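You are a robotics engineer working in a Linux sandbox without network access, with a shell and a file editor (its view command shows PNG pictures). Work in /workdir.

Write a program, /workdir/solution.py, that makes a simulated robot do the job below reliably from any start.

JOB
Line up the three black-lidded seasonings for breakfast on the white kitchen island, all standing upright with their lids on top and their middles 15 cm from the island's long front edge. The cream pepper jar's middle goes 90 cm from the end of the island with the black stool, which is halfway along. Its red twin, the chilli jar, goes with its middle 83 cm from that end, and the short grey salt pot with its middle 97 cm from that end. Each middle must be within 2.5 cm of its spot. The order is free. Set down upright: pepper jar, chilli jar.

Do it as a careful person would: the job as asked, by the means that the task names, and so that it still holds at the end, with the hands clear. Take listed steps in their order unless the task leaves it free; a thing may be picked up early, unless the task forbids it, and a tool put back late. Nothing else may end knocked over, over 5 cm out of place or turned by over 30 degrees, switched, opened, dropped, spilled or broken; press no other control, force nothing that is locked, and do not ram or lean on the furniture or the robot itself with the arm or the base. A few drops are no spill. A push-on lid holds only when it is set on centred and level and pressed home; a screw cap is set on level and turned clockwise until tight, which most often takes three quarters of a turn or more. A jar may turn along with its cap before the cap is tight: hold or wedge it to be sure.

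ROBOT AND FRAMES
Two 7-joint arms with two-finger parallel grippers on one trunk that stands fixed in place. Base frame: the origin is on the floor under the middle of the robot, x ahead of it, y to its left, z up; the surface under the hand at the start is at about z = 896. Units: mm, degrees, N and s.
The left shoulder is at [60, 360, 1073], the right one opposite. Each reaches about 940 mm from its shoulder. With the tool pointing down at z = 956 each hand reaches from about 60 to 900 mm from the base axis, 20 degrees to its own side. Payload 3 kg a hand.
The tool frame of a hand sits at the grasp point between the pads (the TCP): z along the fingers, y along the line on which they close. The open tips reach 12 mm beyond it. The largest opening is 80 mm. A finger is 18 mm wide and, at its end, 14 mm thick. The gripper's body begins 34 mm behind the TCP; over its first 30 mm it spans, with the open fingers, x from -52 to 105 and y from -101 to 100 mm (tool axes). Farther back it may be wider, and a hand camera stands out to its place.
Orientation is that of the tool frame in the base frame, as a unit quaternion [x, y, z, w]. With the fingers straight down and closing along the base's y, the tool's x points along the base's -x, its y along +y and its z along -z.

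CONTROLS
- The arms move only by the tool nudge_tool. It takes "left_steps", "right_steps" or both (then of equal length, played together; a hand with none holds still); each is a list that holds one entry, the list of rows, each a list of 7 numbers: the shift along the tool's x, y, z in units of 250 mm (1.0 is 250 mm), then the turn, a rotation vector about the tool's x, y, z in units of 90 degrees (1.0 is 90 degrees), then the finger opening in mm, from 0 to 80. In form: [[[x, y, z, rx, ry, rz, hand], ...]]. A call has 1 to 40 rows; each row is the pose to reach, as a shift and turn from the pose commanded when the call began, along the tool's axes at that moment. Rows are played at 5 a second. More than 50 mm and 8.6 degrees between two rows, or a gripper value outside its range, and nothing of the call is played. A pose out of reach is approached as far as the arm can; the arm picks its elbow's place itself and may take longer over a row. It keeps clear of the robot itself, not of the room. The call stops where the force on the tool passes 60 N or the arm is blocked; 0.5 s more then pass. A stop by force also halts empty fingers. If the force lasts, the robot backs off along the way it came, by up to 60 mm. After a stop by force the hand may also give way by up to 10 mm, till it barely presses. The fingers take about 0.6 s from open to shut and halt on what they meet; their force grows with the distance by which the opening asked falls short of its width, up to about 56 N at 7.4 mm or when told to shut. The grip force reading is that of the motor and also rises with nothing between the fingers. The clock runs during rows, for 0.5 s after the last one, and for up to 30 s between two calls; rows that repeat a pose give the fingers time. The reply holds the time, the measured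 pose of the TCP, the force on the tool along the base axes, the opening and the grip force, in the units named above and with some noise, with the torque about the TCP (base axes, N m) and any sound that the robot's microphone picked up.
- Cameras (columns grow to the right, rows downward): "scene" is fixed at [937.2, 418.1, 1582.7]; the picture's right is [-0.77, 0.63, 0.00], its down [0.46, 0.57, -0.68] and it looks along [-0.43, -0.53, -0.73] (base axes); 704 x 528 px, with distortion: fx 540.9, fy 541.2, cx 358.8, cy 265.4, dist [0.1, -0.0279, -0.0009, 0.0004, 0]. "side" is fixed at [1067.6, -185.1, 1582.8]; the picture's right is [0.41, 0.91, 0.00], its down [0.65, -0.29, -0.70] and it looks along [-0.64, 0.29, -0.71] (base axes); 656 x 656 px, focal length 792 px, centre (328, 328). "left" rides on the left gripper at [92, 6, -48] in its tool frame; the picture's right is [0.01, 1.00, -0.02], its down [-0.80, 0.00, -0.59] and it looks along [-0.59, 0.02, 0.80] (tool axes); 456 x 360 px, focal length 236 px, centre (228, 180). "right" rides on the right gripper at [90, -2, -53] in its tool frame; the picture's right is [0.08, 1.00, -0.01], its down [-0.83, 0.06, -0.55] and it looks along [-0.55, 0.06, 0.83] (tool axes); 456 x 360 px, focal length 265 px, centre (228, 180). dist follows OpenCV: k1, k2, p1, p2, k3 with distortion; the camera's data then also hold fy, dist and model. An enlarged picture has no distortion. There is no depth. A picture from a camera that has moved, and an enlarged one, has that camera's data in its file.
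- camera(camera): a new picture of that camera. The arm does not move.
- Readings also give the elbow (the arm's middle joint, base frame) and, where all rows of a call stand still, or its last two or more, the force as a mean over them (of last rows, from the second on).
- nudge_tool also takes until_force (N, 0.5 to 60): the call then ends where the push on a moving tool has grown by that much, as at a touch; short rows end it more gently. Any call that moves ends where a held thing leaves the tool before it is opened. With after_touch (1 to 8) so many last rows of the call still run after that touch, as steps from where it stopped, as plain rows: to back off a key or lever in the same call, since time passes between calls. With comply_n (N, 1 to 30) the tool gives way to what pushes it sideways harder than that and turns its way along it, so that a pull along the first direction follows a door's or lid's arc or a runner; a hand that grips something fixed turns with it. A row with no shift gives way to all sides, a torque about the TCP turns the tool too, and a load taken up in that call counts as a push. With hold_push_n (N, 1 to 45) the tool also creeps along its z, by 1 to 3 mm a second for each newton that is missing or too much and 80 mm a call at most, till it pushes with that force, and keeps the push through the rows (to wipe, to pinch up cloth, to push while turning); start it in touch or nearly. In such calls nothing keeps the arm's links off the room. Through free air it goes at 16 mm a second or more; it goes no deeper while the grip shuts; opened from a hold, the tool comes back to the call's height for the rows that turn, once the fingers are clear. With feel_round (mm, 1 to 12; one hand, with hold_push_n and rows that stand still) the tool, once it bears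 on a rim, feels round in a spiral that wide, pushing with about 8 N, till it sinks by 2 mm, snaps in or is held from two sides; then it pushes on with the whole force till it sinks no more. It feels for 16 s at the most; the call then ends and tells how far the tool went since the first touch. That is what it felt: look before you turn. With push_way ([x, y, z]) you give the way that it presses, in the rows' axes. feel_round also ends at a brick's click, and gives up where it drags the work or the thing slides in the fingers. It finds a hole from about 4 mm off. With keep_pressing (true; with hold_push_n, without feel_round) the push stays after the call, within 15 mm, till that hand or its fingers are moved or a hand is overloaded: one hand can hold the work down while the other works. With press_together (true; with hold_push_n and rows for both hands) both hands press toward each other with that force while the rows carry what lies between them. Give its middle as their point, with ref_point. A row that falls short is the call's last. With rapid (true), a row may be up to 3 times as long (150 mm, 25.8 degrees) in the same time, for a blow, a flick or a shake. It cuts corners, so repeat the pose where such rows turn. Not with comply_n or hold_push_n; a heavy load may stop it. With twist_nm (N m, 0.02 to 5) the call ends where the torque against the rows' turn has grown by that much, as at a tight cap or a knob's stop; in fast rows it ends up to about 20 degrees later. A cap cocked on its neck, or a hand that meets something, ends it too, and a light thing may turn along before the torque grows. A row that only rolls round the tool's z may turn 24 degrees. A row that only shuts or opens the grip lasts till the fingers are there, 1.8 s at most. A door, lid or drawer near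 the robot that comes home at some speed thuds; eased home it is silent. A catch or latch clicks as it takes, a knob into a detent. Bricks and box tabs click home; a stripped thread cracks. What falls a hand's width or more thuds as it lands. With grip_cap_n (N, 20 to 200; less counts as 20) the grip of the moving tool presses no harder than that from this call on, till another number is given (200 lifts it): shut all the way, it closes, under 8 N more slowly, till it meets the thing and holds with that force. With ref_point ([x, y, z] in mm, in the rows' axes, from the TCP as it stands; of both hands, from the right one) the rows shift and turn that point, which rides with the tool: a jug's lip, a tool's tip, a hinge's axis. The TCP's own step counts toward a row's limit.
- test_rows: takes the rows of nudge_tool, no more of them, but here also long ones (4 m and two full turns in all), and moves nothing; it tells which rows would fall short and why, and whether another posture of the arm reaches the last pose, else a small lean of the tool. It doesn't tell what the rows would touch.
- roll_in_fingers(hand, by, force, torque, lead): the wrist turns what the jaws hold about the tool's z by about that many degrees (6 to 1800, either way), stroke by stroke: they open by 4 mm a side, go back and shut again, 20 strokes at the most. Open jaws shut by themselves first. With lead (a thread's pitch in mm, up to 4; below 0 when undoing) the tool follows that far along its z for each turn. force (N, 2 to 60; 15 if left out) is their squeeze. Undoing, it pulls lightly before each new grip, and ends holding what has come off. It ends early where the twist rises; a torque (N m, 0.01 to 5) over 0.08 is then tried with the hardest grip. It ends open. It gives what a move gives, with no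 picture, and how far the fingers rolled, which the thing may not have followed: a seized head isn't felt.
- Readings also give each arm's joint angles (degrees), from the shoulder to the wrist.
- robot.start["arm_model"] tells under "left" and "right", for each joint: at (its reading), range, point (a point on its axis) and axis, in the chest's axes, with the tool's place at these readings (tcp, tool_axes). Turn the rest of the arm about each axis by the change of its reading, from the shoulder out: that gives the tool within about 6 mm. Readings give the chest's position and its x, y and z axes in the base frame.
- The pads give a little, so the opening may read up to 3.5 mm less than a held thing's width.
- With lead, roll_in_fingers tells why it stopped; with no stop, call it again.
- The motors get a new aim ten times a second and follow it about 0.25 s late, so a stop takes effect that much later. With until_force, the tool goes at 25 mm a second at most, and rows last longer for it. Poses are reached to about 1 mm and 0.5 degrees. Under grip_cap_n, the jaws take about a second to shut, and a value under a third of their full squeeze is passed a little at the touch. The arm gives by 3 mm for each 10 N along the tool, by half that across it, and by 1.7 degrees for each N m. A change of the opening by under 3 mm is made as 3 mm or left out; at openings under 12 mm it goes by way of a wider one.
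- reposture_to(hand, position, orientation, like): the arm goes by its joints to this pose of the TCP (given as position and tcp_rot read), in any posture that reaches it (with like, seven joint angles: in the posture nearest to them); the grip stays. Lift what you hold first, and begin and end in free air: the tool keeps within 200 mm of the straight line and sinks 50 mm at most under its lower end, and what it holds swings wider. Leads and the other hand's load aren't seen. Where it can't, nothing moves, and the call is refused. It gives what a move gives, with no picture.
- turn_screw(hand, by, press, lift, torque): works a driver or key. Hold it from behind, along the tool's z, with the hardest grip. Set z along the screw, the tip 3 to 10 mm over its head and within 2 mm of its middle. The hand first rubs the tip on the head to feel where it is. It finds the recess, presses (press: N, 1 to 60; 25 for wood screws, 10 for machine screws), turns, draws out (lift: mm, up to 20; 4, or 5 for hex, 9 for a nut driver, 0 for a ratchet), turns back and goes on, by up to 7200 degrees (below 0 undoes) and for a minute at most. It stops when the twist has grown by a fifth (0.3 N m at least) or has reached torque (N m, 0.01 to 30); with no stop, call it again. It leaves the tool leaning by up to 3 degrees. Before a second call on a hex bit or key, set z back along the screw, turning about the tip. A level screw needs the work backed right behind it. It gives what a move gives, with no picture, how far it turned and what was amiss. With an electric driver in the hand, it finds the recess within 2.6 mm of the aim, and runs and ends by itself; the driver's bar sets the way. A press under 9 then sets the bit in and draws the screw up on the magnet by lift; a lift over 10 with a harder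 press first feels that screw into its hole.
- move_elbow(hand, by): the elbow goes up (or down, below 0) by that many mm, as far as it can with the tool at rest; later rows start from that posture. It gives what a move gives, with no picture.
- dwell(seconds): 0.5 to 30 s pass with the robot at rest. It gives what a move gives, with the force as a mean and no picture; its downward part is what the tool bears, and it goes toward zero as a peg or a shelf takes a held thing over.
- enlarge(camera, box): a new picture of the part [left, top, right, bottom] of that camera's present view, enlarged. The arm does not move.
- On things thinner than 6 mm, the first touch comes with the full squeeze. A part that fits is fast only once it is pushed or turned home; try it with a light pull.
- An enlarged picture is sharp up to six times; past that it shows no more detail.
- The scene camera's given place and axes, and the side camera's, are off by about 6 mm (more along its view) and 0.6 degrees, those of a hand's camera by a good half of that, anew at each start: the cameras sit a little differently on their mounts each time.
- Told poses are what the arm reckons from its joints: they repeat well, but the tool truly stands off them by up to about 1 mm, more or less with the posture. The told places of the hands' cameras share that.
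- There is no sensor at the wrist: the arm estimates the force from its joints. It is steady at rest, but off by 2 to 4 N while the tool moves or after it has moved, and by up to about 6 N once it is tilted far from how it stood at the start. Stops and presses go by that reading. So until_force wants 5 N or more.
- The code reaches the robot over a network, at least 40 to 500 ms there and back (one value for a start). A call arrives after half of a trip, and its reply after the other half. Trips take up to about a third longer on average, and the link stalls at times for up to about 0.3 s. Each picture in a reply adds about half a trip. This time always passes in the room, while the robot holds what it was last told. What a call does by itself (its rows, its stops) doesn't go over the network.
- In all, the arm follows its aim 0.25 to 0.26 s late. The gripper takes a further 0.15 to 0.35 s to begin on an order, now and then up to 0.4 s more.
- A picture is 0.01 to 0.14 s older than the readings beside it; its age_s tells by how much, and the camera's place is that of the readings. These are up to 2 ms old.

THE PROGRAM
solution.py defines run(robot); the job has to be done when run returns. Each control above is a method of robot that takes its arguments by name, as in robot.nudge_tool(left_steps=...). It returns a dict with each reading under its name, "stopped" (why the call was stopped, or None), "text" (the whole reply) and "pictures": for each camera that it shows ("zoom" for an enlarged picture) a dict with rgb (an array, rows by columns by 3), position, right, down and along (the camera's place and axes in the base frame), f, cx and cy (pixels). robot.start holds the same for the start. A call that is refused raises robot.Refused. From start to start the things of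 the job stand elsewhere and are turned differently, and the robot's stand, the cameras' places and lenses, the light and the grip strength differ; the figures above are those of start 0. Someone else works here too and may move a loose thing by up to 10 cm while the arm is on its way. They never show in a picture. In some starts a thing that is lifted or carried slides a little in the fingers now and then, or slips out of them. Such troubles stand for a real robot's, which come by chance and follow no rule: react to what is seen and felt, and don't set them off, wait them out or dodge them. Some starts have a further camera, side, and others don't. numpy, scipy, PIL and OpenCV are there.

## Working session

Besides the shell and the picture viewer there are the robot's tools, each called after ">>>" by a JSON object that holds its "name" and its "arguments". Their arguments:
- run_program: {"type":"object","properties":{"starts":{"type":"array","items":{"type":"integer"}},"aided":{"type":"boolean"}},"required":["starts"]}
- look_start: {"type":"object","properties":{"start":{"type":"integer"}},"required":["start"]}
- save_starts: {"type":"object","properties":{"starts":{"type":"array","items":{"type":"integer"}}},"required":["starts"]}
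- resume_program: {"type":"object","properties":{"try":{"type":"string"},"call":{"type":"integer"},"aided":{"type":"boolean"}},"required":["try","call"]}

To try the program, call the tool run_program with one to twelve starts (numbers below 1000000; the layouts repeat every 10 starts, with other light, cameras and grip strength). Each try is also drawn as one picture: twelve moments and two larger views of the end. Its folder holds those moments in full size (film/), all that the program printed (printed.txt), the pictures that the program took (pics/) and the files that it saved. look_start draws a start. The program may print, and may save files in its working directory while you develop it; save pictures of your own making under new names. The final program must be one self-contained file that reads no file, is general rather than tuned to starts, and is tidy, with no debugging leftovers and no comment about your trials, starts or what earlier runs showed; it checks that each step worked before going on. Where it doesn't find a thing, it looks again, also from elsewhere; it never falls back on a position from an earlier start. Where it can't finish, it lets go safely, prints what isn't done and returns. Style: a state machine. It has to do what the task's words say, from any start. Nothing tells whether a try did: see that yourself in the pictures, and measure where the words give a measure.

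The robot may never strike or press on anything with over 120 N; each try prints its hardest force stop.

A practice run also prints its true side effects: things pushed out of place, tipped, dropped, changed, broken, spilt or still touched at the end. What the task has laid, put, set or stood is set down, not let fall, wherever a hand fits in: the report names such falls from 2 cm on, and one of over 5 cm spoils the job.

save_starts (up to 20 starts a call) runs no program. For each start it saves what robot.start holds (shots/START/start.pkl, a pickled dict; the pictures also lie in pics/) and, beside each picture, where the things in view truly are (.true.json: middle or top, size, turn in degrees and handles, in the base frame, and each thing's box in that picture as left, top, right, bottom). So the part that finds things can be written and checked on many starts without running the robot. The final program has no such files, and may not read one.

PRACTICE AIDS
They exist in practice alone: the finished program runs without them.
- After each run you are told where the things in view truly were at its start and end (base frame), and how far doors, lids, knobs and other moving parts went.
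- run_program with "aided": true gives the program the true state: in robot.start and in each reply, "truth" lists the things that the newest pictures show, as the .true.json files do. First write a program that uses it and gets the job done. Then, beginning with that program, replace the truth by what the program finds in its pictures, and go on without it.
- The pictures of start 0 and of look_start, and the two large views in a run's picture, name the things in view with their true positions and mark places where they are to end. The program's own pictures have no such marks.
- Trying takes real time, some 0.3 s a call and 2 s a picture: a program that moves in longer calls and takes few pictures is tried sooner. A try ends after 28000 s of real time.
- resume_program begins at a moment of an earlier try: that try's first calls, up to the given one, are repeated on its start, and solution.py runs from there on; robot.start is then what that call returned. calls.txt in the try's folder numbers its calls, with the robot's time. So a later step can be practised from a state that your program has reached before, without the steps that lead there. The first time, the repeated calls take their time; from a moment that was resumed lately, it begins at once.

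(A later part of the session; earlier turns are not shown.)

View /workdir/view/m_scene.png

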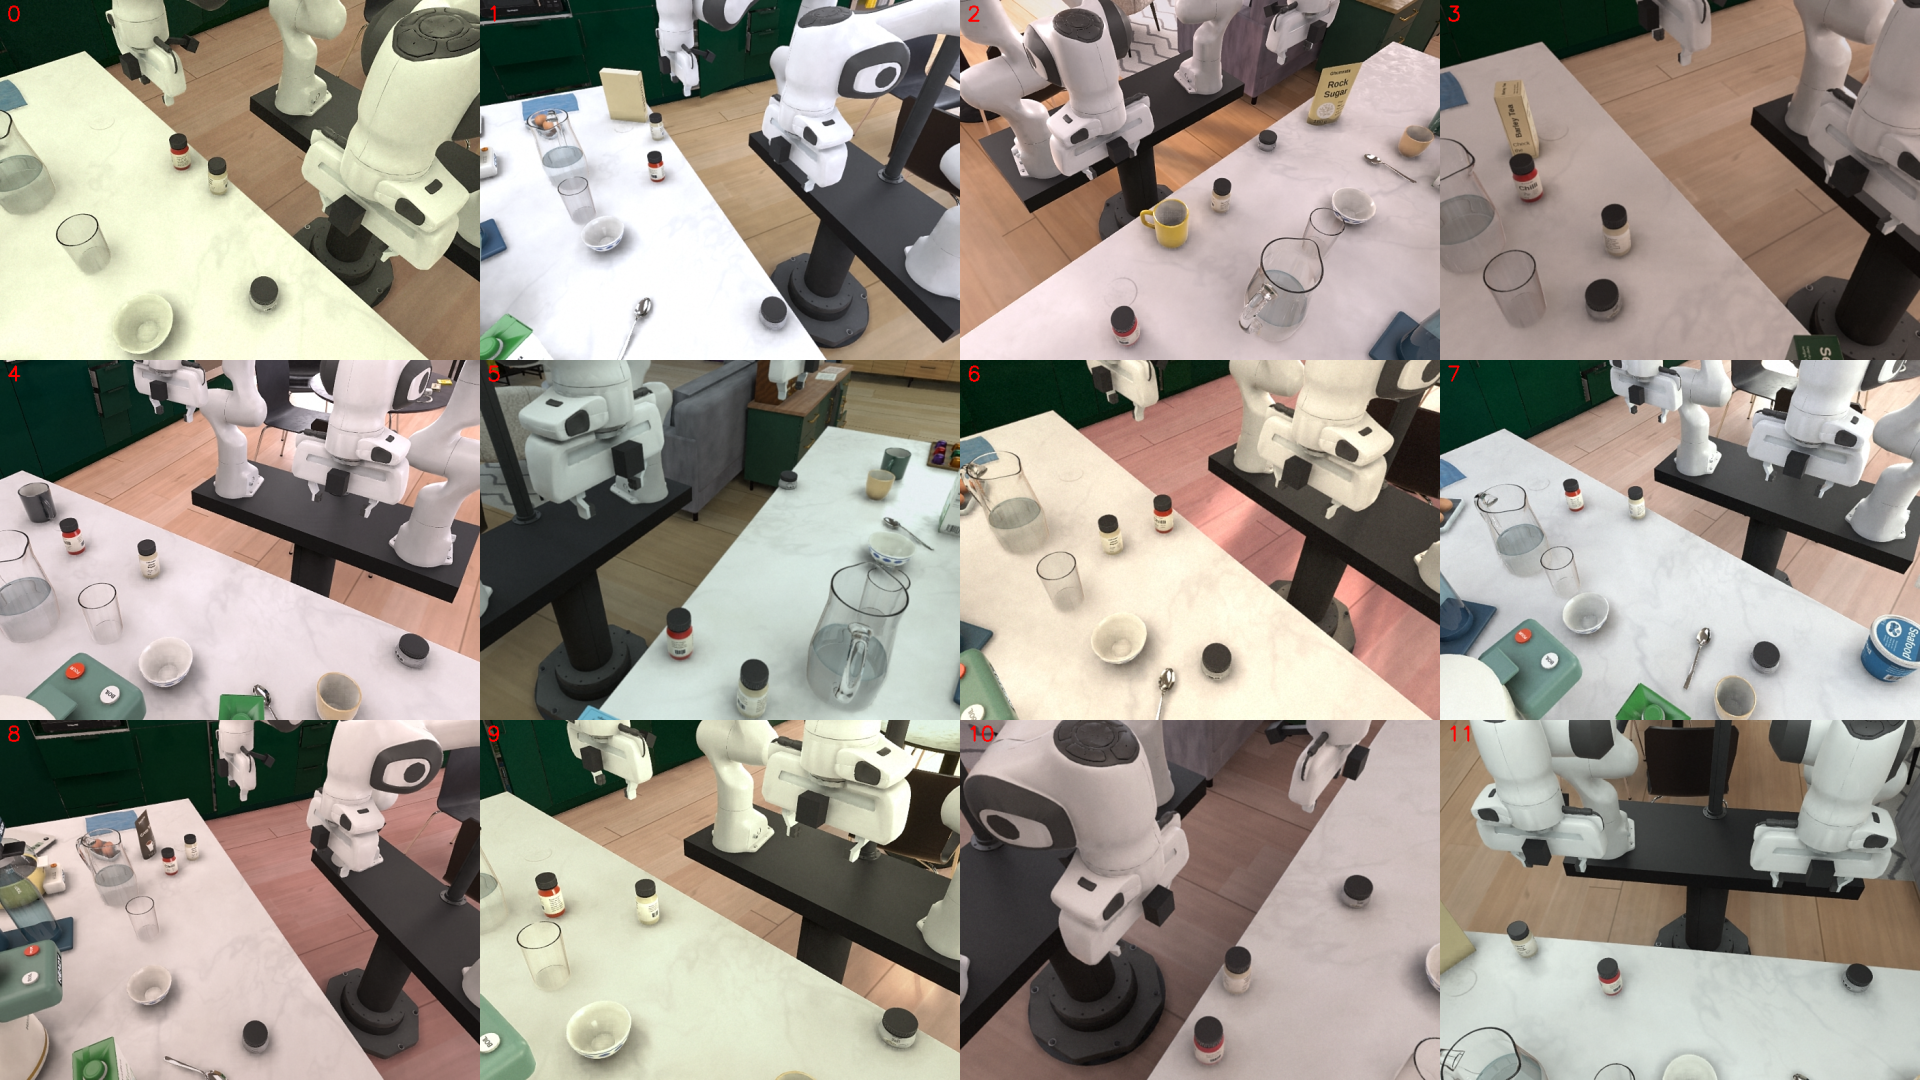

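View /workdir/view/m_side.png

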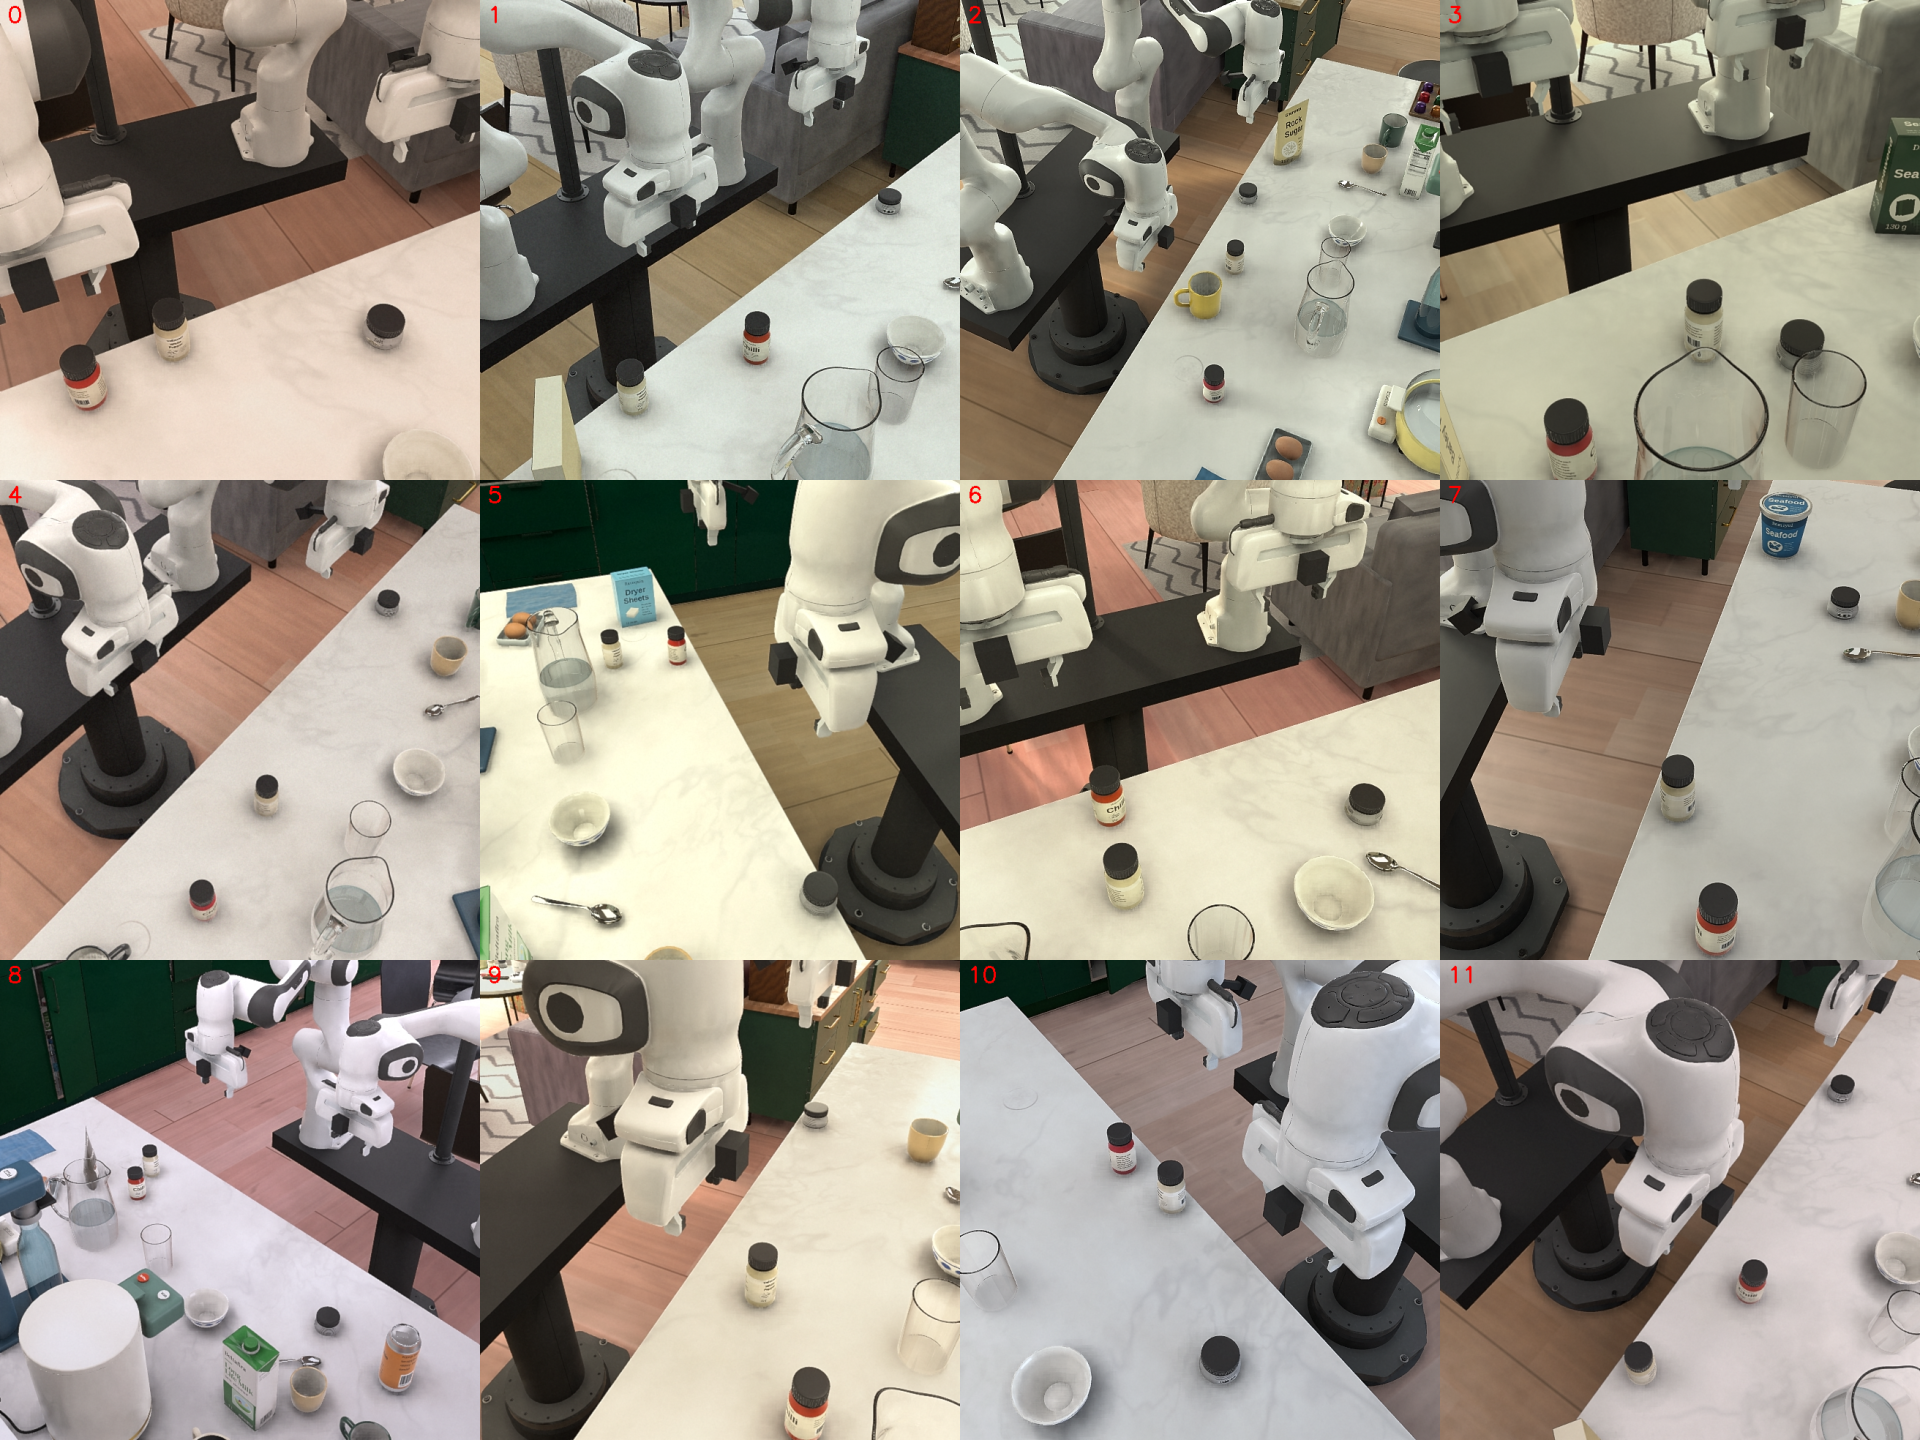

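View /workdir/view/m_left.png

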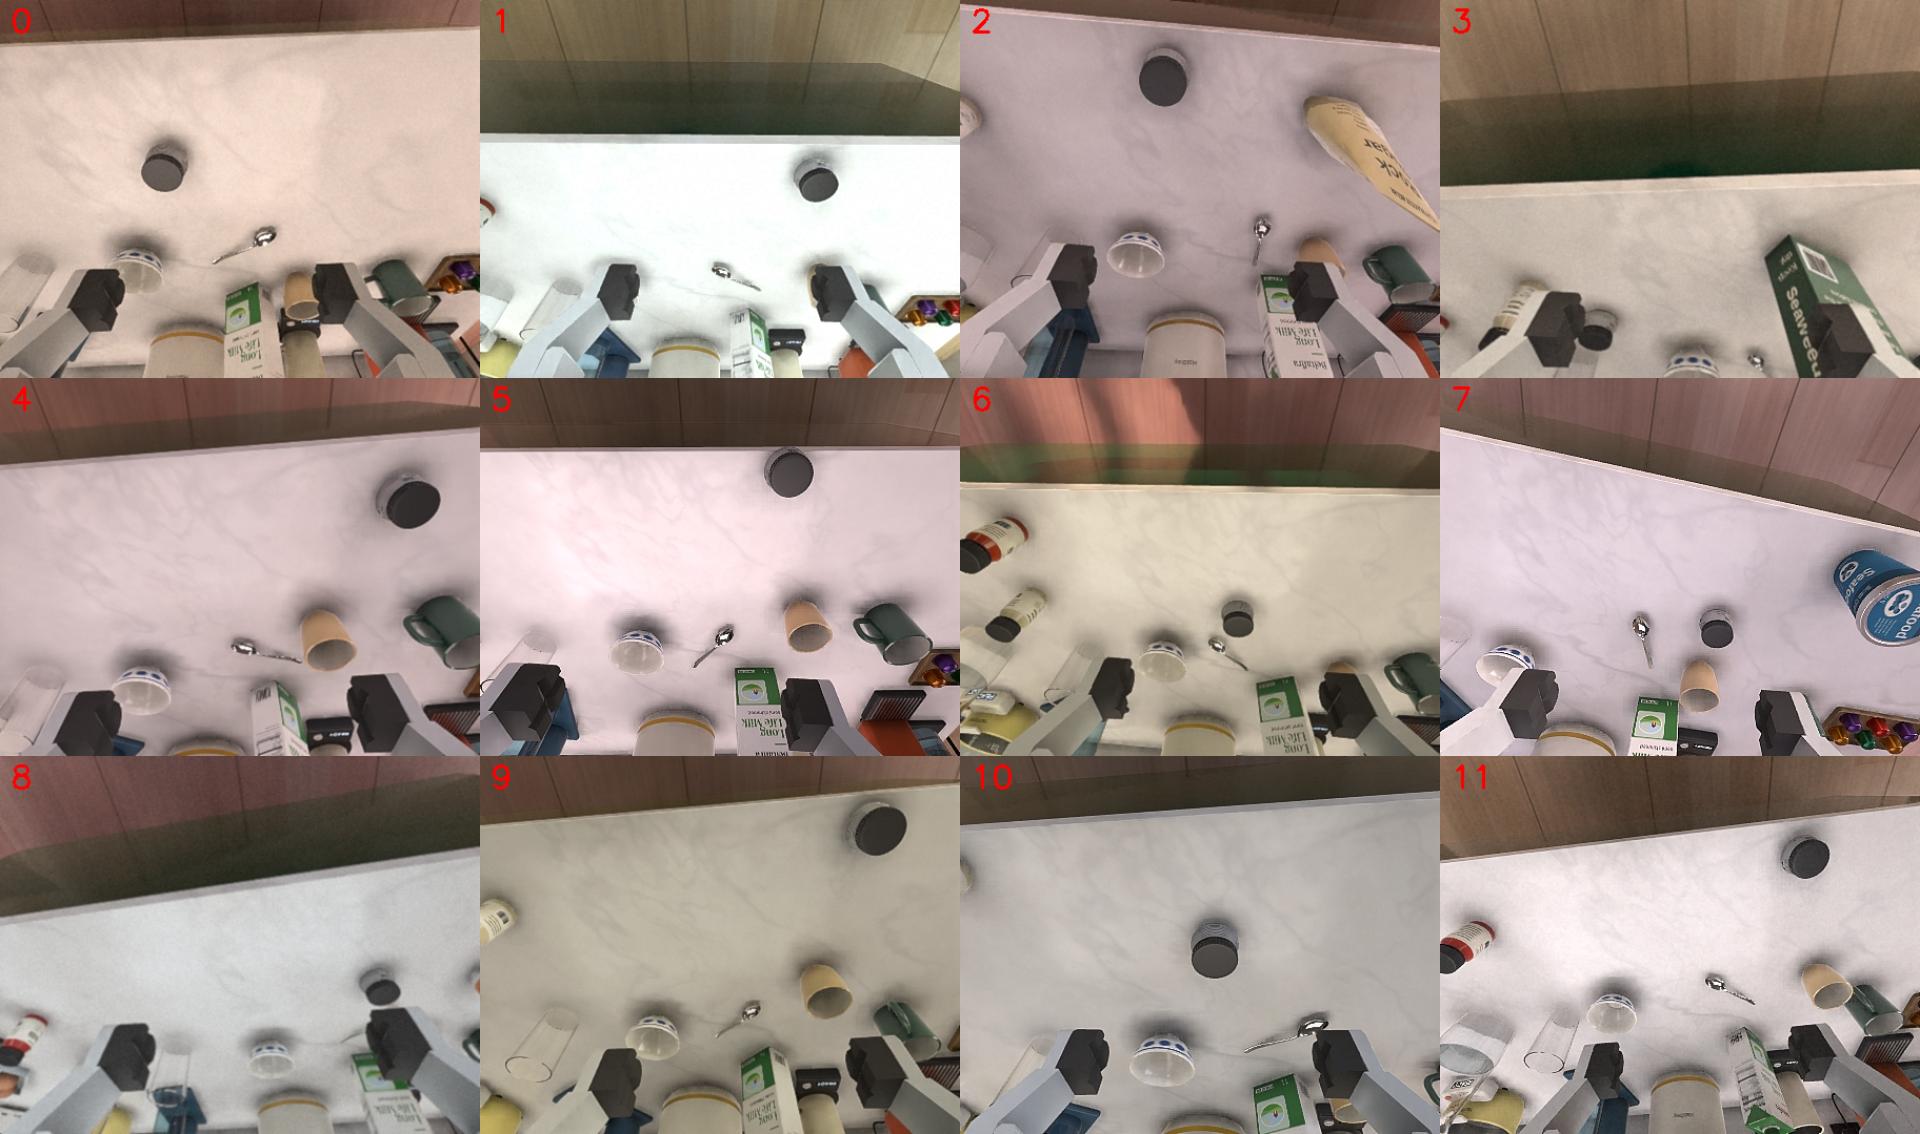

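View /workdir/view/m_right.png

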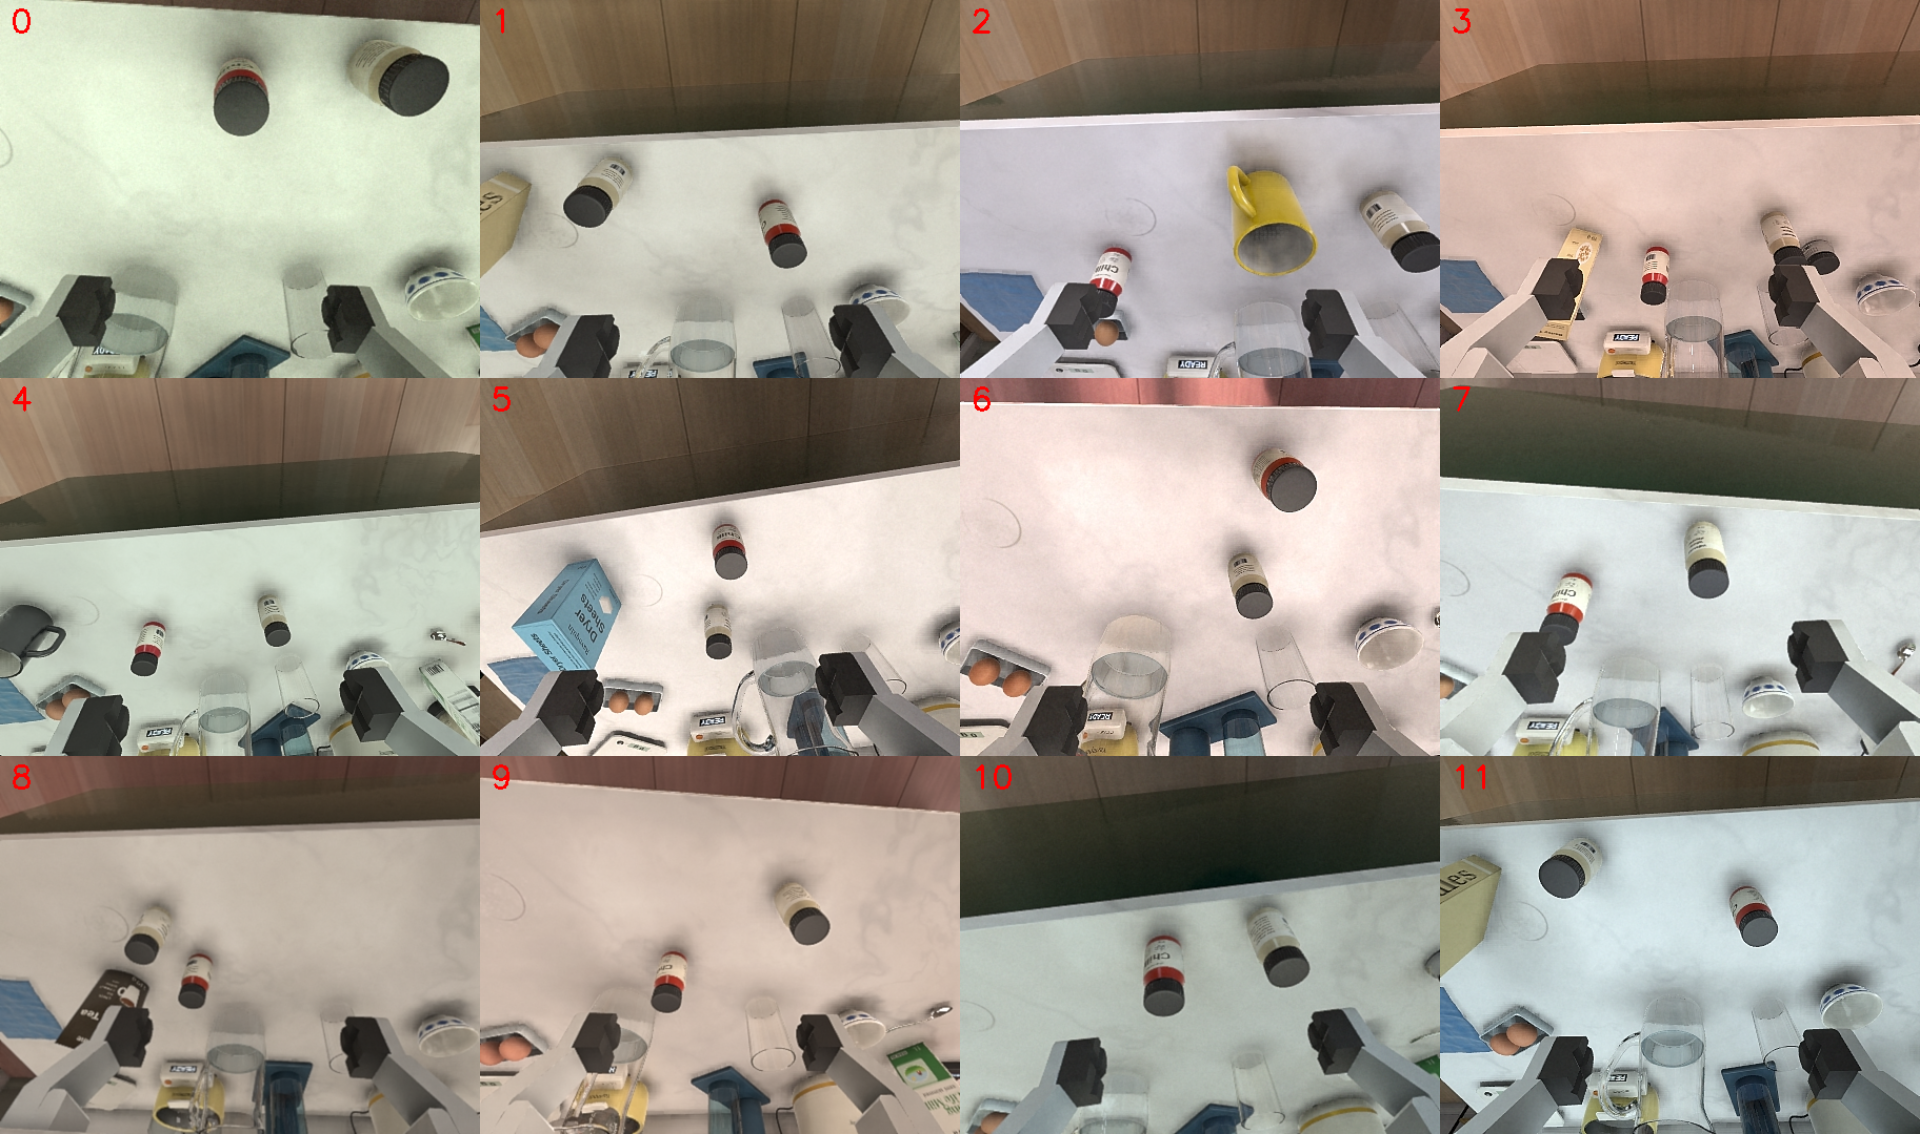

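```bash
cd /workdir; python3 -c "
import json,pickle
for s in range(20):
    t=json.load(open(f'shots/{s}/pics/000_scene.true.json'))
    d=pickle.load(open(f'shots/{s}/start.pkl','rb'))
    print('START',s,d['left_position'],d['right_position'],[ (c,p['f'],p['rgb'].shape[:2], 'dist' in p) for c,p in d['pictures'].items()])
    for x in t['things']:
        print('   ',x['name'],x.get('centre',x.get('top')),x['size'],x['yaw'],x.get('tilt'))
"
```

```text
START 0 [619.7, 278.1, 1151.9] [656.1, -216.2, 1132.4] [('scene', 540.9, (528, 704), True), ('right', 264.8, (360, 456), False), ('left', 235.9, (360, 456), False), ('side', 791.5, (656, 656), False)]
    white pepper jar [606.0, -83.0, 941.0] [45.0, 45.0, 89.0] 87.0 0
    island front [690.0, 18.0, 896.0] [220.0, 1700.0] -178.0 None
    chilli jar [631.0, -208.0, 941.0] [45.0, 45.0, 89.0] -67.0 0
    salt pot [704.0, 195.0, 916.0] [56.0, 56.0, 40.0] 41.0 0
    drinking glass [918.0, -86.0, 951.0] [72.0, 70.0, 110.0] -178.0 0
    teaspoon [887.0, 299.0, 904.0] [146.0, 30.0, 15.0] 129.0 0
    water jug [969.0, -361.0, 1001.0] [175.0, 119.0, 210.0] -70.0 0
    used capsule bowl [905.0, 112.0, 922.0] [100.0, 98.0, 51.0] 155.0 0
START 1 [497.1, 203.8, 1156.6] [551.0, -275.4, 1146.4] [('scene', 492.4, (528, 704), True), ('right', 228.4, (360, 456), False), ('left', 236.6, (360, 456), False), ('side', 901.2, (656, 656), False)]
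    white pepper jar [603.0, -413.0, 939.0] [46.0, 46.0, 91.0] 99.0 0
    island front [683.0, -22.0, 894.0] [220.0, 1700.0] -180.0 None
    chilli jar [677.0, -197.0, 939.0] [46.0, 46.0, 91.0] 11.0 0
    salt pot [603.0, 342.0, 913.0] [56.0, 56.0, 40.0] -94.0 0
    book [661.0, -586.0, 988.0] [36.0, 140.0, 190.0] -125.0 0
    water jug [915.0, -339.0, 998.0] [175.0, 119.0, 210.0] -97.0 0
    drinking glass [909.0, -131.0, 949.0] [72.0, 70.0, 110.0] -180.0 0
    teaspoon [874.0, 246.0, 901.0] [145.0, 30.0, 14.0] -132.0 0
START 2 [570.5, 170.3, 1183.5] [537.1, -346.9, 1118.6] [('scene', 533.9, (528, 704), True), ('right', 243.4, (360, 456), False), ('left', 257.9, (360, 456), False), ('side', 901.2, (656, 656), False)]
    white pepper jar [652.0, -132.0, 944.0] [47.0, 47.0, 89.0] -150.0 0
    island front [654.0, 55.0, 899.0] [220.0, 1700.0] -178.0 None
    chilli jar [763.0, -490.0, 944.0] [47.0, 47.0, 89.0] -87.0 0
    salt pot [575.0, 131.0, 919.0] [56.0, 56.0, 40.0] -20.0 0
    mug [625.0, -292.0, 945.0] [117.0, 78.0, 92.0] -144.0 0
    rock sugar pouch [610.0, 356.0, 994.0] [120.0, 61.0, 190.0] -116.0 0
    used capsule bowl [878.0, 93.0, 925.0] [100.0, 98.0, 51.0] -178.0 0
    teaspoon [860.0, 312.0, 906.0] [145.0, 30.0, 14.0] -173.0 0
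    water jug [919.0, -266.0, 1004.0] [175.0, 119.0, 210.0] -88.0 0
    drinking glass [882.0, -47.0, 954.0] [72.0, 70.0, 110.0] -178.0 0
START 3 [495.9, 134.6, 1108.8] [558.5, -273.3, 1157.5] [('scene', 701.2, (528, 704), True), ('right', 236.6, (360, 456), False), ('left', 257.2, (360, 456), False), ('side', 901.2, (656, 656), False)]
    white pepper jar [759.0, -107.0, 940.0] [45.0, 45.0, 93.0] -98.0 0
    island front [705.0, 29.0, 893.0] [220.0, 1700.0] -176.0 None
    chilli jar [853.0, -307.0, 940.0] [45.0, 45.0, 93.0] 172.0 0
    salt pot [827.0, -10.0, 913.0] [56.0, 56.0, 40.0] -152.0 0
    seaweed box [678.0, 285.0, 978.0] [100.0, 50.0, 170.0] 61.0 0
    barley tea box [822.0, -439.0, 973.0] [55.0, 50.0, 160.0] -108.0 0
START 4 [586.6, 246.1, 1171.1] [503.7, -233.7, 1219.9] [('scene', 596.3, (528, 704), True), ('right', 230.7, (360, 456), False), ('left', 265.8, (360, 456), False), ('side', 901.2, (656, 656), False)]
    white pepper jar [728.0, -154.0, 941.0] [45.0, 45.0, 92.0] 151.0 0
    island front [689.0, 5.0, 896.0] [220.0, 1700.0] -179.0 None
    chilli jar [771.0, -382.0, 941.0] [45.0, 45.0, 92.0] 85.0 0
    salt pot [620.0, 445.0, 915.0] [56.0, 56.0, 40.0] -79.0 0
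    tea cup [818.0, 369.0, 931.0] [72.0, 70.0, 70.0] -157.0 0
    teaspoon [886.0, 291.0, 902.0] [137.0, 28.0, 13.0] -118.0 0
    lid [1017.0, 305.0, 1096.0] [27.0, 27.0, 11.0] -148.0 0
    coffee mug [812.0, 539.0, 936.0] [113.0, 74.0, 80.0] -99.0 0
START 5 [590.4, 334.6, 1212.9] [591.0, -266.8, 1207.3] [('scene', 577.3, (528, 704), True), ('right', 238.9, (360, 456), False), ('left', 249.8, (360, 456), False), ('side', 660.2, (656, 656), False)]
    white pepper jar [833.0, -262.0, 941.0] [45.0, 45.0, 90.0] -149.0 0
    island front [709.0, 117.0, 896.0] [220.0, 1700.0] -174.0 None
    chilli jar [677.0, -241.0, 941.0] [45.0, 45.0, 90.0] -91.0 0
    salt pot [574.0, 437.0, 916.0] [56.0, 56.0, 40.0] -88.0 0
    dryer sheets box [755.0, -464.0, 966.0] [100.0, 50.0, 140.0] -170.0 0
    tea cup [815.0, 520.0, 931.0] [72.0, 70.0, 70.0] -174.0 0
    water jug [939.0, -161.0, 1001.0] [175.0, 119.0, 210.0] -79.0 0
START 6 [560.6, 170.3, 1166.6] [639.8, -240.4, 1189.3] [('scene', 562.6, (528, 704), True), ('right', 262.4, (360, 456), False), ('left', 226.7, (360, 456), False), ('side', 737.9, (656, 656), False)]
    white pepper jar [761.0, -169.0, 940.0] [47.0, 47.0, 91.0] 168.0 0
    island front [684.0, 8.0, 894.0] [220.0, 1700.0] -180.0 None
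    chilli jar [624.0, -150.0, 940.0] [47.0, 47.0, 91.0] 115.0 0
    salt pot [773.0, 208.0, 914.0] [56.0, 56.0, 40.0] -1.0 0
    water jug [915.0, -356.0, 999.0] [175.0, 119.0, 210.0] -63.0 0
    drinking glass [910.0, -101.0, 949.0] [72.0, 70.0, 110.0] -180.0 0
    teaspoon [895.0, 203.0, 901.0] [136.0, 28.0, 14.0] -141.0 0
    used capsule bowl [886.0, 69.0, 920.0] [100.0, 98.0, 51.0] 145.0 0
START 7 [612.5, 160.8, 1207.1] [466.3, -288.7, 1168.2] [('scene', 529.2, (528, 704), True), ('right', 276.9, (360, 456), False), ('left', 247.6, (360, 456), False), ('side', 884.2, (656, 656), False)]
    white pepper jar [586.0, -259.0, 954.0] [46.0, 46.0, 92.0] -61.0 0
    island front [687.0, -112.0, 908.0] [220.0, 1700.0] 173.0 None
    chilli jar [657.0, -437.0, 954.0] [46.0, 46.0, 92.0] -81.0 0
    salt pot [820.0, 237.0, 928.0] [56.0, 56.0, 40.0] -125.0 0
    seafood noodle cup [697.0, 436.0, 960.0] [106.0, 106.0, 105.0] -3.0 0
    teaspoon [888.0, 115.0, 914.0] [142.0, 29.0, 13.0] -170.0 0
    tea cup [944.0, 221.0, 943.0] [72.0, 70.0, 70.0] 131.0 0
START 8 [526.4, 130.1, 1184.9] [615.7, -245.7, 1203.7] [('scene', 482.3, (528, 704), True), ('right', 254.2, (360, 456), False), ('left', 243.6, (360, 456), False), ('side', 901.2, (656, 656), False)]
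    white pepper jar [748.0, -387.0, 950.0] [45.0, 45.0, 88.0] -164.0 0
    island front [725.0, 34.0, 906.0] [220.0, 1700.0] -177.0 None
    chilli jar [838.0, -328.0, 950.0] [45.0, 45.0, 88.0] 170.0 0
    salt pot [785.0, 332.0, 926.0] [56.0, 56.0, 40.0] -94.0 0
    green tea pouch [890.0, -471.0, 981.0] [97.0, 52.0, 151.0] -121.0 0
START 9 [580.3, 232.8, 1213.7] [594.6, -227.1, 1160.5] [('scene', 696.2, (528, 704), True), ('right', 224.9, (360, 456), False), ('left', 251.8, (360, 456), False), ('side', 746.3, (656, 656), False)]
    white pepper jar [637.0, -113.0, 949.0] [44.0, 44.0, 93.0] 57.0 0
    island front [646.0, -5.0, 903.0] [220.0, 1700.0] 180.0 None
    chilli jar [758.0, -281.0, 949.0] [44.0, 44.0, 93.0] -52.0 0
    salt pot [561.0, 409.0, 923.0] [56.0, 56.0, 40.0] 111.0 0
    drinking glass [871.0, -116.0, 958.0] [72.0, 70.0, 110.0] 180.0 0
    water jug [896.0, -391.0, 1008.0] [175.0, 119.0, 210.0] -34.0 0
    tea cup [796.0, 371.0, 938.0] [72.0, 70.0, 70.0] 144.0 0
    teaspoon [903.0, 227.0, 910.0] [131.0, 27.0, 14.0] 136.0 0
START 10 [594.9, 193.4, 1125.5] [500.8, -175.5, 1123.2] [('scene', 722.5, (528, 704), True), ('right', 271.5, (360, 456), False), ('left', 273.2, (360, 456), False), ('side', 736.8, (656, 656), False)]
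    white pepper jar [606.0, -83.0, 941.0] [45.0, 45.0, 89.0] 87.0 0
    island front [690.0, 18.0, 896.0] [220.0, 1700.0] -178.0 None
    chilli jar [631.0, -208.0, 941.0] [45.0, 45.0, 89.0] -67.0 0
    salt pot [704.0, 195.0, 916.0] [56.0, 56.0, 40.0] 41.0 0
    teaspoon [887.0, 299.0, 904.0] [146.0, 30.0, 15.0] 129.0 0
    used capsule bowl [905.0, 112.0, 922.0] [100.0, 98.0, 51.0] 155.0 0
START 11 [605.5, 161.9, 1210.1] [597.2, -282.1, 1199.4] [('scene', 597.9, (528, 704), True), ('right', 248.5, (360, 456), False), ('left', 225.2, (360, 456), False), ('side', 687.3, (656, 656), False)]
    white pepper jar [603.0, -413.0, 939.0] [46.0, 46.0, 91.0] 99.0 0
    island front [683.0, -22.0, 894.0] [220.0, 1700.0] -180.0 None
    chilli jar [677.0, -197.0, 939.0] [46.0, 46.0, 91.0] 11.0 0
    salt pot [603.0, 342.0, 913.0] [56.0, 56.0, 40.0] -94.0 0
    book [661.0, -586.0, 988.0] [36.0, 140.0, 190.0] -125.0 0
    water jug [915.0, -339.0, 998.0] [175.0, 119.0, 210.0] -97.0 0
    teaspoon [874.0, 246.0, 901.0] [145.0, 30.0, 14.0] -132.0 0
    used capsule bowl [873.0, -5.0, 919.0] [100.0, 98.0, 51.0] -130.0 0
    drinking glass [909.0, -131.0, 949.0] [72.0, 70.0, 110.0] -180.0 0
    tea cup [844.0, 414.0, 929.0] [72.0, 70.0, 70.0] -149.0 0
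START 12 [608.1, 199.5, 1161.4] [596.3, -299.3, 1198.1] [('scene', 570.1, (528, 704), True), ('right', 240.2, (360, 456), False), ('left', 263.9, (360, 456), False), ('side', 901.2, (656, 656), False)]
    white pepper jar [652.0, -132.0, 944.0] [47.0, 47.0, 89.0] -150.0 0
    island front [654.0, 55.0, 899.0] [220.0, 1700.0] -178.0 None
    chilli jar [763.0, -490.0, 944.0] [47.0, 47.0, 89.0] -87.0 0
    salt pot [575.0, 130.0, 919.0] [56.0, 56.0, 40.0] -20.0 0
    rock sugar pouch [611.0, 356.0, 994.0] [120.0, 61.0, 190.0] -116.0 0
    mug [624.0, -292.0, 945.0] [117.0, 78.0, 92.0] -144.0 0
    teaspoon [861.0, 312.0, 906.0] [145.0, 30.0, 14.0] -173.0 0
    used capsule bowl [878.0, 92.0, 925.0] [100.0, 98.0, 51.0] -178.0 0
    water jug [919.0, -267.0, 1004.0] [175.0, 119.0, 210.0] -88.0 0
    tea cup [857.0, 415.0, 934.0] [72.0, 70.0, 70.0] -178.0 0
    drinking glass [882.0, -48.0, 954.0] [72.0, 70.0, 110.0] -178.0 0
START 13 [577.7, 221.9, 1191.1] [616.1, -305.4, 1210.9] [('scene', 526.7, (528, 704), True), ('right', 234.0, (360, 456), False), ('left', 231.7, (360, 456), False), ('side', 901.2, (656, 656), False)]
    white pepper jar [759.0, -107.0, 940.0] [45.0, 45.0, 93.0] -98.0 0
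    island front [705.0, 30.0, 893.0] [220.0, 1700.0] -176.0 None
    chilli jar [854.0, -307.0, 940.0] [45.0, 45.0, 93.0] 172.0 0
    salt pot [827.0, -10.0, 913.0] [56.0, 56.0, 40.0] -152.0 0
    seaweed box [678.0, 285.0, 978.0] [100.0, 50.0, 170.0] 61.0 0
    barley tea box [822.0, -439.0, 973.0] [55.0, 50.0, 160.0] -108.0 0
    tea cup [872.0, 392.0, 928.0] [72.0, 70.0, 70.0] 176.0 0
    used capsule bowl [918.0, 141.0, 919.0] [100.0, 98.0, 51.0] 164.0 0
    water jug [1002.0, -243.0, 998.0] [175.0, 119.0, 210.0] -31.0 0
START 14 [556.3, 171.3, 1218.7] [612.1, -227.1, 1215.7] [('scene', 559.2, (528, 704), True), ('right', 277.8, (360, 456), False), ('left', 246.6, (360, 456), False), ('side', 707.2, (656, 656), False)]
    white pepper jar [728.0, -154.0, 941.0] [45.0, 45.0, 92.0] 151.0 0
    island front [689.0, 5.0, 896.0] [220.0, 1700.0] -179.0 None
    chilli jar [771.0, -382.0, 941.0] [45.0, 45.0, 92.0] 85.0 0
    salt pot [620.0, 445.0, 915.0] [56.0, 56.0, 40.0] -79.0 0
    drinking glass [916.0, -101.0, 951.0] [72.0, 70.0, 110.0] -179.0 0
    tea cup [818.0, 369.0, 931.0] [72.0, 70.0, 70.0] -157.0 0
    water jug [984.0, -283.0, 1000.0] [175.0, 119.0, 210.0] -89.0 0
START 15 [464.1, 248.1, 1121.3] [538.6, -184.0, 1134.4] [('scene', 547.9, (528, 704), True), ('right', 249.7, (360, 456), False), ('left', 249.9, (360, 456), False), ('side', 626.9, (656, 656), False)]
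    white pepper jar [833.0, -262.0, 941.0] [45.0, 45.0, 90.0] -149.0 0
    island front [709.0, 117.0, 896.0] [220.0, 1700.0] -174.0 None
    chilli jar [677.0, -241.0, 941.0] [45.0, 45.0, 90.0] -91.0 0
    salt pot [574.0, 437.0, 916.0] [56.0, 56.0, 40.0] -88.0 0
    dryer sheets box [755.0, -464.0, 966.0] [100.0, 50.0, 140.0] -170.0 0
    water jug [939.0, -161.0, 1001.0] [175.0, 119.0, 210.0] -79.0 0
START 16 [586.8, 190.6, 1197.8] [629.9, -255.4, 1200.9] [('scene', 715.3, (528, 704), True), ('right', 228.7, (360, 456), False), ('left', 260.8, (360, 456), False), ('side', 901.2, (656, 656), False)]
    white pepper jar [761.0, -169.0, 940.0] [47.0, 47.0, 91.0] 168.0 0
    island front [684.0, 8.0, 894.0] [220.0, 1700.0] -180.0 None
    chilli jar [624.0, -150.0, 940.0] [47.0, 47.0, 91.0] 115.0 0
    salt pot [773.0, 207.0, 914.0] [56.0, 56.0, 40.0] -1.0 0
    water jug [915.0, -356.0, 999.0] [175.0, 119.0, 210.0] -63.0 0
    drinking glass [910.0, -101.0, 949.0] [72.0, 70.0, 110.0] -180.0 0
    teaspoon [895.0, 203.0, 901.0] [136.0, 28.0, 14.0] -141.0 0
    used capsule bowl [886.0, 69.0, 920.0] [100.0, 98.0, 51.0] 145.0 0
    lid [1002.0, 321.0, 1095.0] [27.0, 27.0, 11.0] -63.0 0
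START 17 [333.6, 40.4, 1160.7] [449.1, -298.5, 1178.2] [('scene', 626.4, (528, 704), True), ('right', 222.0, (360, 456), False), ('left', 236.8, (360, 456), False), ('side', 901.2, (656, 656), False)]
    white pepper jar [586.0, -259.0, 954.0] [46.0, 46.0, 92.0] -61.0 0
    island front [687.0, -112.0, 908.0] [220.0, 1700.0] 173.0 None
    chilli jar [657.0, -437.0, 954.0] [46.0, 46.0, 92.0] -81.0 0
    salt pot [820.0, 237.0, 928.0] [56.0, 56.0, 40.0] -125.0 0
START 18 [538.5, 160.9, 1209.2] [529.3, -292.3, 1133.3] [('scene', 543.9, (528, 704), True), ('right', 237.8, (360, 456), False), ('left', 267.9, (360, 456), False), ('side', 698.2, (656, 656), False)]
    white pepper jar [748.0, -387.0, 950.0] [45.0, 45.0, 88.0] -164.0 0
    island front [725.0, 34.0, 906.0] [220.0, 1700.0] -177.0 None
    chilli jar [838.0, -328.0, 950.0] [45.0, 45.0, 88.0] 170.0 0
    salt pot [785.0, 332.0, 926.0] [56.0, 56.0, 40.0] -94.0 0
    green tea pouch [890.0, -471.0, 981.0] [97.0, 52.0, 151.0] -121.0 0
START 19 [535.3, 202.3, 1127.6] [569.7, -265.5, 1193.1] [('scene', 722.5, (528, 704), True), ('right', 230.6, (360, 456), False), ('left', 263.6, (360, 456), False), ('side', 707.3, (656, 656), False)]
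    white pepper jar [637.0, -113.0, 949.0] [44.0, 44.0, 93.0] 57.0 0
    island front [646.0, -5.0, 903.0] [220.0, 1700.0] 180.0 None
    chilli jar [758.0, -281.0, 949.0] [44.0, 44.0, 93.0] -52.0 0
    salt pot [561.0, 409.0, 923.0] [56.0, 56.0, 40.0] 111.0 0
    tea cup [796.0, 371.0, 938.0] [72.0, 70.0, 70.0] 144.0 0
    water jug [896.0, -391.0, 1008.0] [175.0, 119.0, 210.0] -34.0 0
    drinking glass [871.0, -116.0, 958.0] [72.0, 70.0, 110.0] 180.0 0
    teaspoon [903.0, 227.0, 910.0] [131.0, 27.0, 14.0] 136.0 0
    used capsule bowl [897.0, 71.0, 928.0] [100.0, 98.0, 51.0] -134.0 0
```

```bash
cd /workdir; cat > dev/base.py <<'E'
import numpy as np, pickle, time
from scipy.spatial.transform import Rotation as Rot, Slerp
DOWN=np.diag([-1.,1,-1])
def ori(yaw,tilt=0,roll=0):
    return Rot.from_euler('z',yaw,degrees=True).as_matrix()@Rot.from_euler('y',-tilt,degrees=True).as_matrix()@Rot.from_euler('x',roll,degrees=True).as_matrix()@DOWN
class B:
    def __init__(s,robot):
        s.r=robot; s.last=robot.start; s.log=[]; s.open={'left':80,'right':80}
    def pose(s,h): return np.array(s.last[h+'_position']),Rot.from_quat(s.last[h+'_tcp_rot']).as_matrix()
    def go(s,**t):
        n=1;d={}
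        for h,(p,R) in t.items():
            p0,R0=s.pose(h); dp=R0.T@(np.array(p)-p0); rv=Rot.from_matrix(R0.T@R).as_rotvec(degrees=True)
            d[h]=(dp,rv); n=max(n,int(np.ceil(max(np.linalg.norm(dp)/40,np.linalg.norm(rv)/8))))
        kw={h+'_steps':[[[*map(float,dp*k/n/250),*map(float,rv*k/n/90),s.open[h]] for k in list(range(1,n+1))+[n]]] for h,(dp,rv) in d.items()}
        t0=time.time(); s.last=s.r.nudge_tool(**kw)
        print('go',{h:(np.round(v[0]),s.last[h+'_position'],s.last[h+'_joint angles']) for h,v in t.items()},s.last['stopped'],list(s.last['pictures']),s.last['t'],round(time.time()-t0,1))
    def pic(s,c,tag=''):
        t0=time.time(); r=s.r.camera(camera=c); s.log.append((tag,c,r)); print('pic',c,round(time.time()-t0,1)); return r
    def save(s): pickle.dump(s.log,open('log.pkl','wb'))
E
cat dev/base.py > solution.py; cat >> solution.py <<'E'
def run(robot):
    b=B(robot)
    b.go(left=([550,250,1330],ori(0)),right=([550,-250,1330],ori(0)))
    print(b.last['text'])
    r=b.pic('left');b.pic('right'); print(r['text'], r.keys())
    b.go(left=([620,250,1330],ori(0,-20)),right=([620,-250,1330],ori(0,-20)))
    b.pic('left');b.pic('right')
    b.go(left=([520,750,1330],ori(30,-10)),right=([520,-750,1330],ori(-30,-10)))
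    b.pic('left');b.pic('right')
    b.go(left=([450,950,1300],ori(20,0)),right=([450,-950,1300],ori(-20,0)))
    b.pic('left');b.pic('right')
    r=robot.enlarge(camera='left',box=[0,0,456,360]); print(r['text'],{k:(v if k!='rgb' else v.shape) for k,v in r['pictures']['zoom'].items()})
    r=robot.enlarge(camera='left',box=[150,100,300,220]); print(r['text'],{k:(v if k!='rgb' else v.shape) for k,v in r['pictures']['zoom'].items()})
    r=robot.test_rows(left_steps=[[[-1,0,0,0,0,0,80],[-2,0,0,0,0,0,80]]]); print(r)
    r=robot.test_rows(left_steps=[[[0,-1,0,0,0,0,80],[0,-2,0,0,0,0,80]]]); print(r)
    b.go(left=([550,400,1330],ori(0)),right=([550,-250,1330],ori(0)))
    for yaw in (0,45,90,135):
        b.go(right=([690,-20,1050],ori(yaw)))
        b.pic('side');b.pic('scene');b.pic('right')
    b.save()
E
```

```text
(no output)
```

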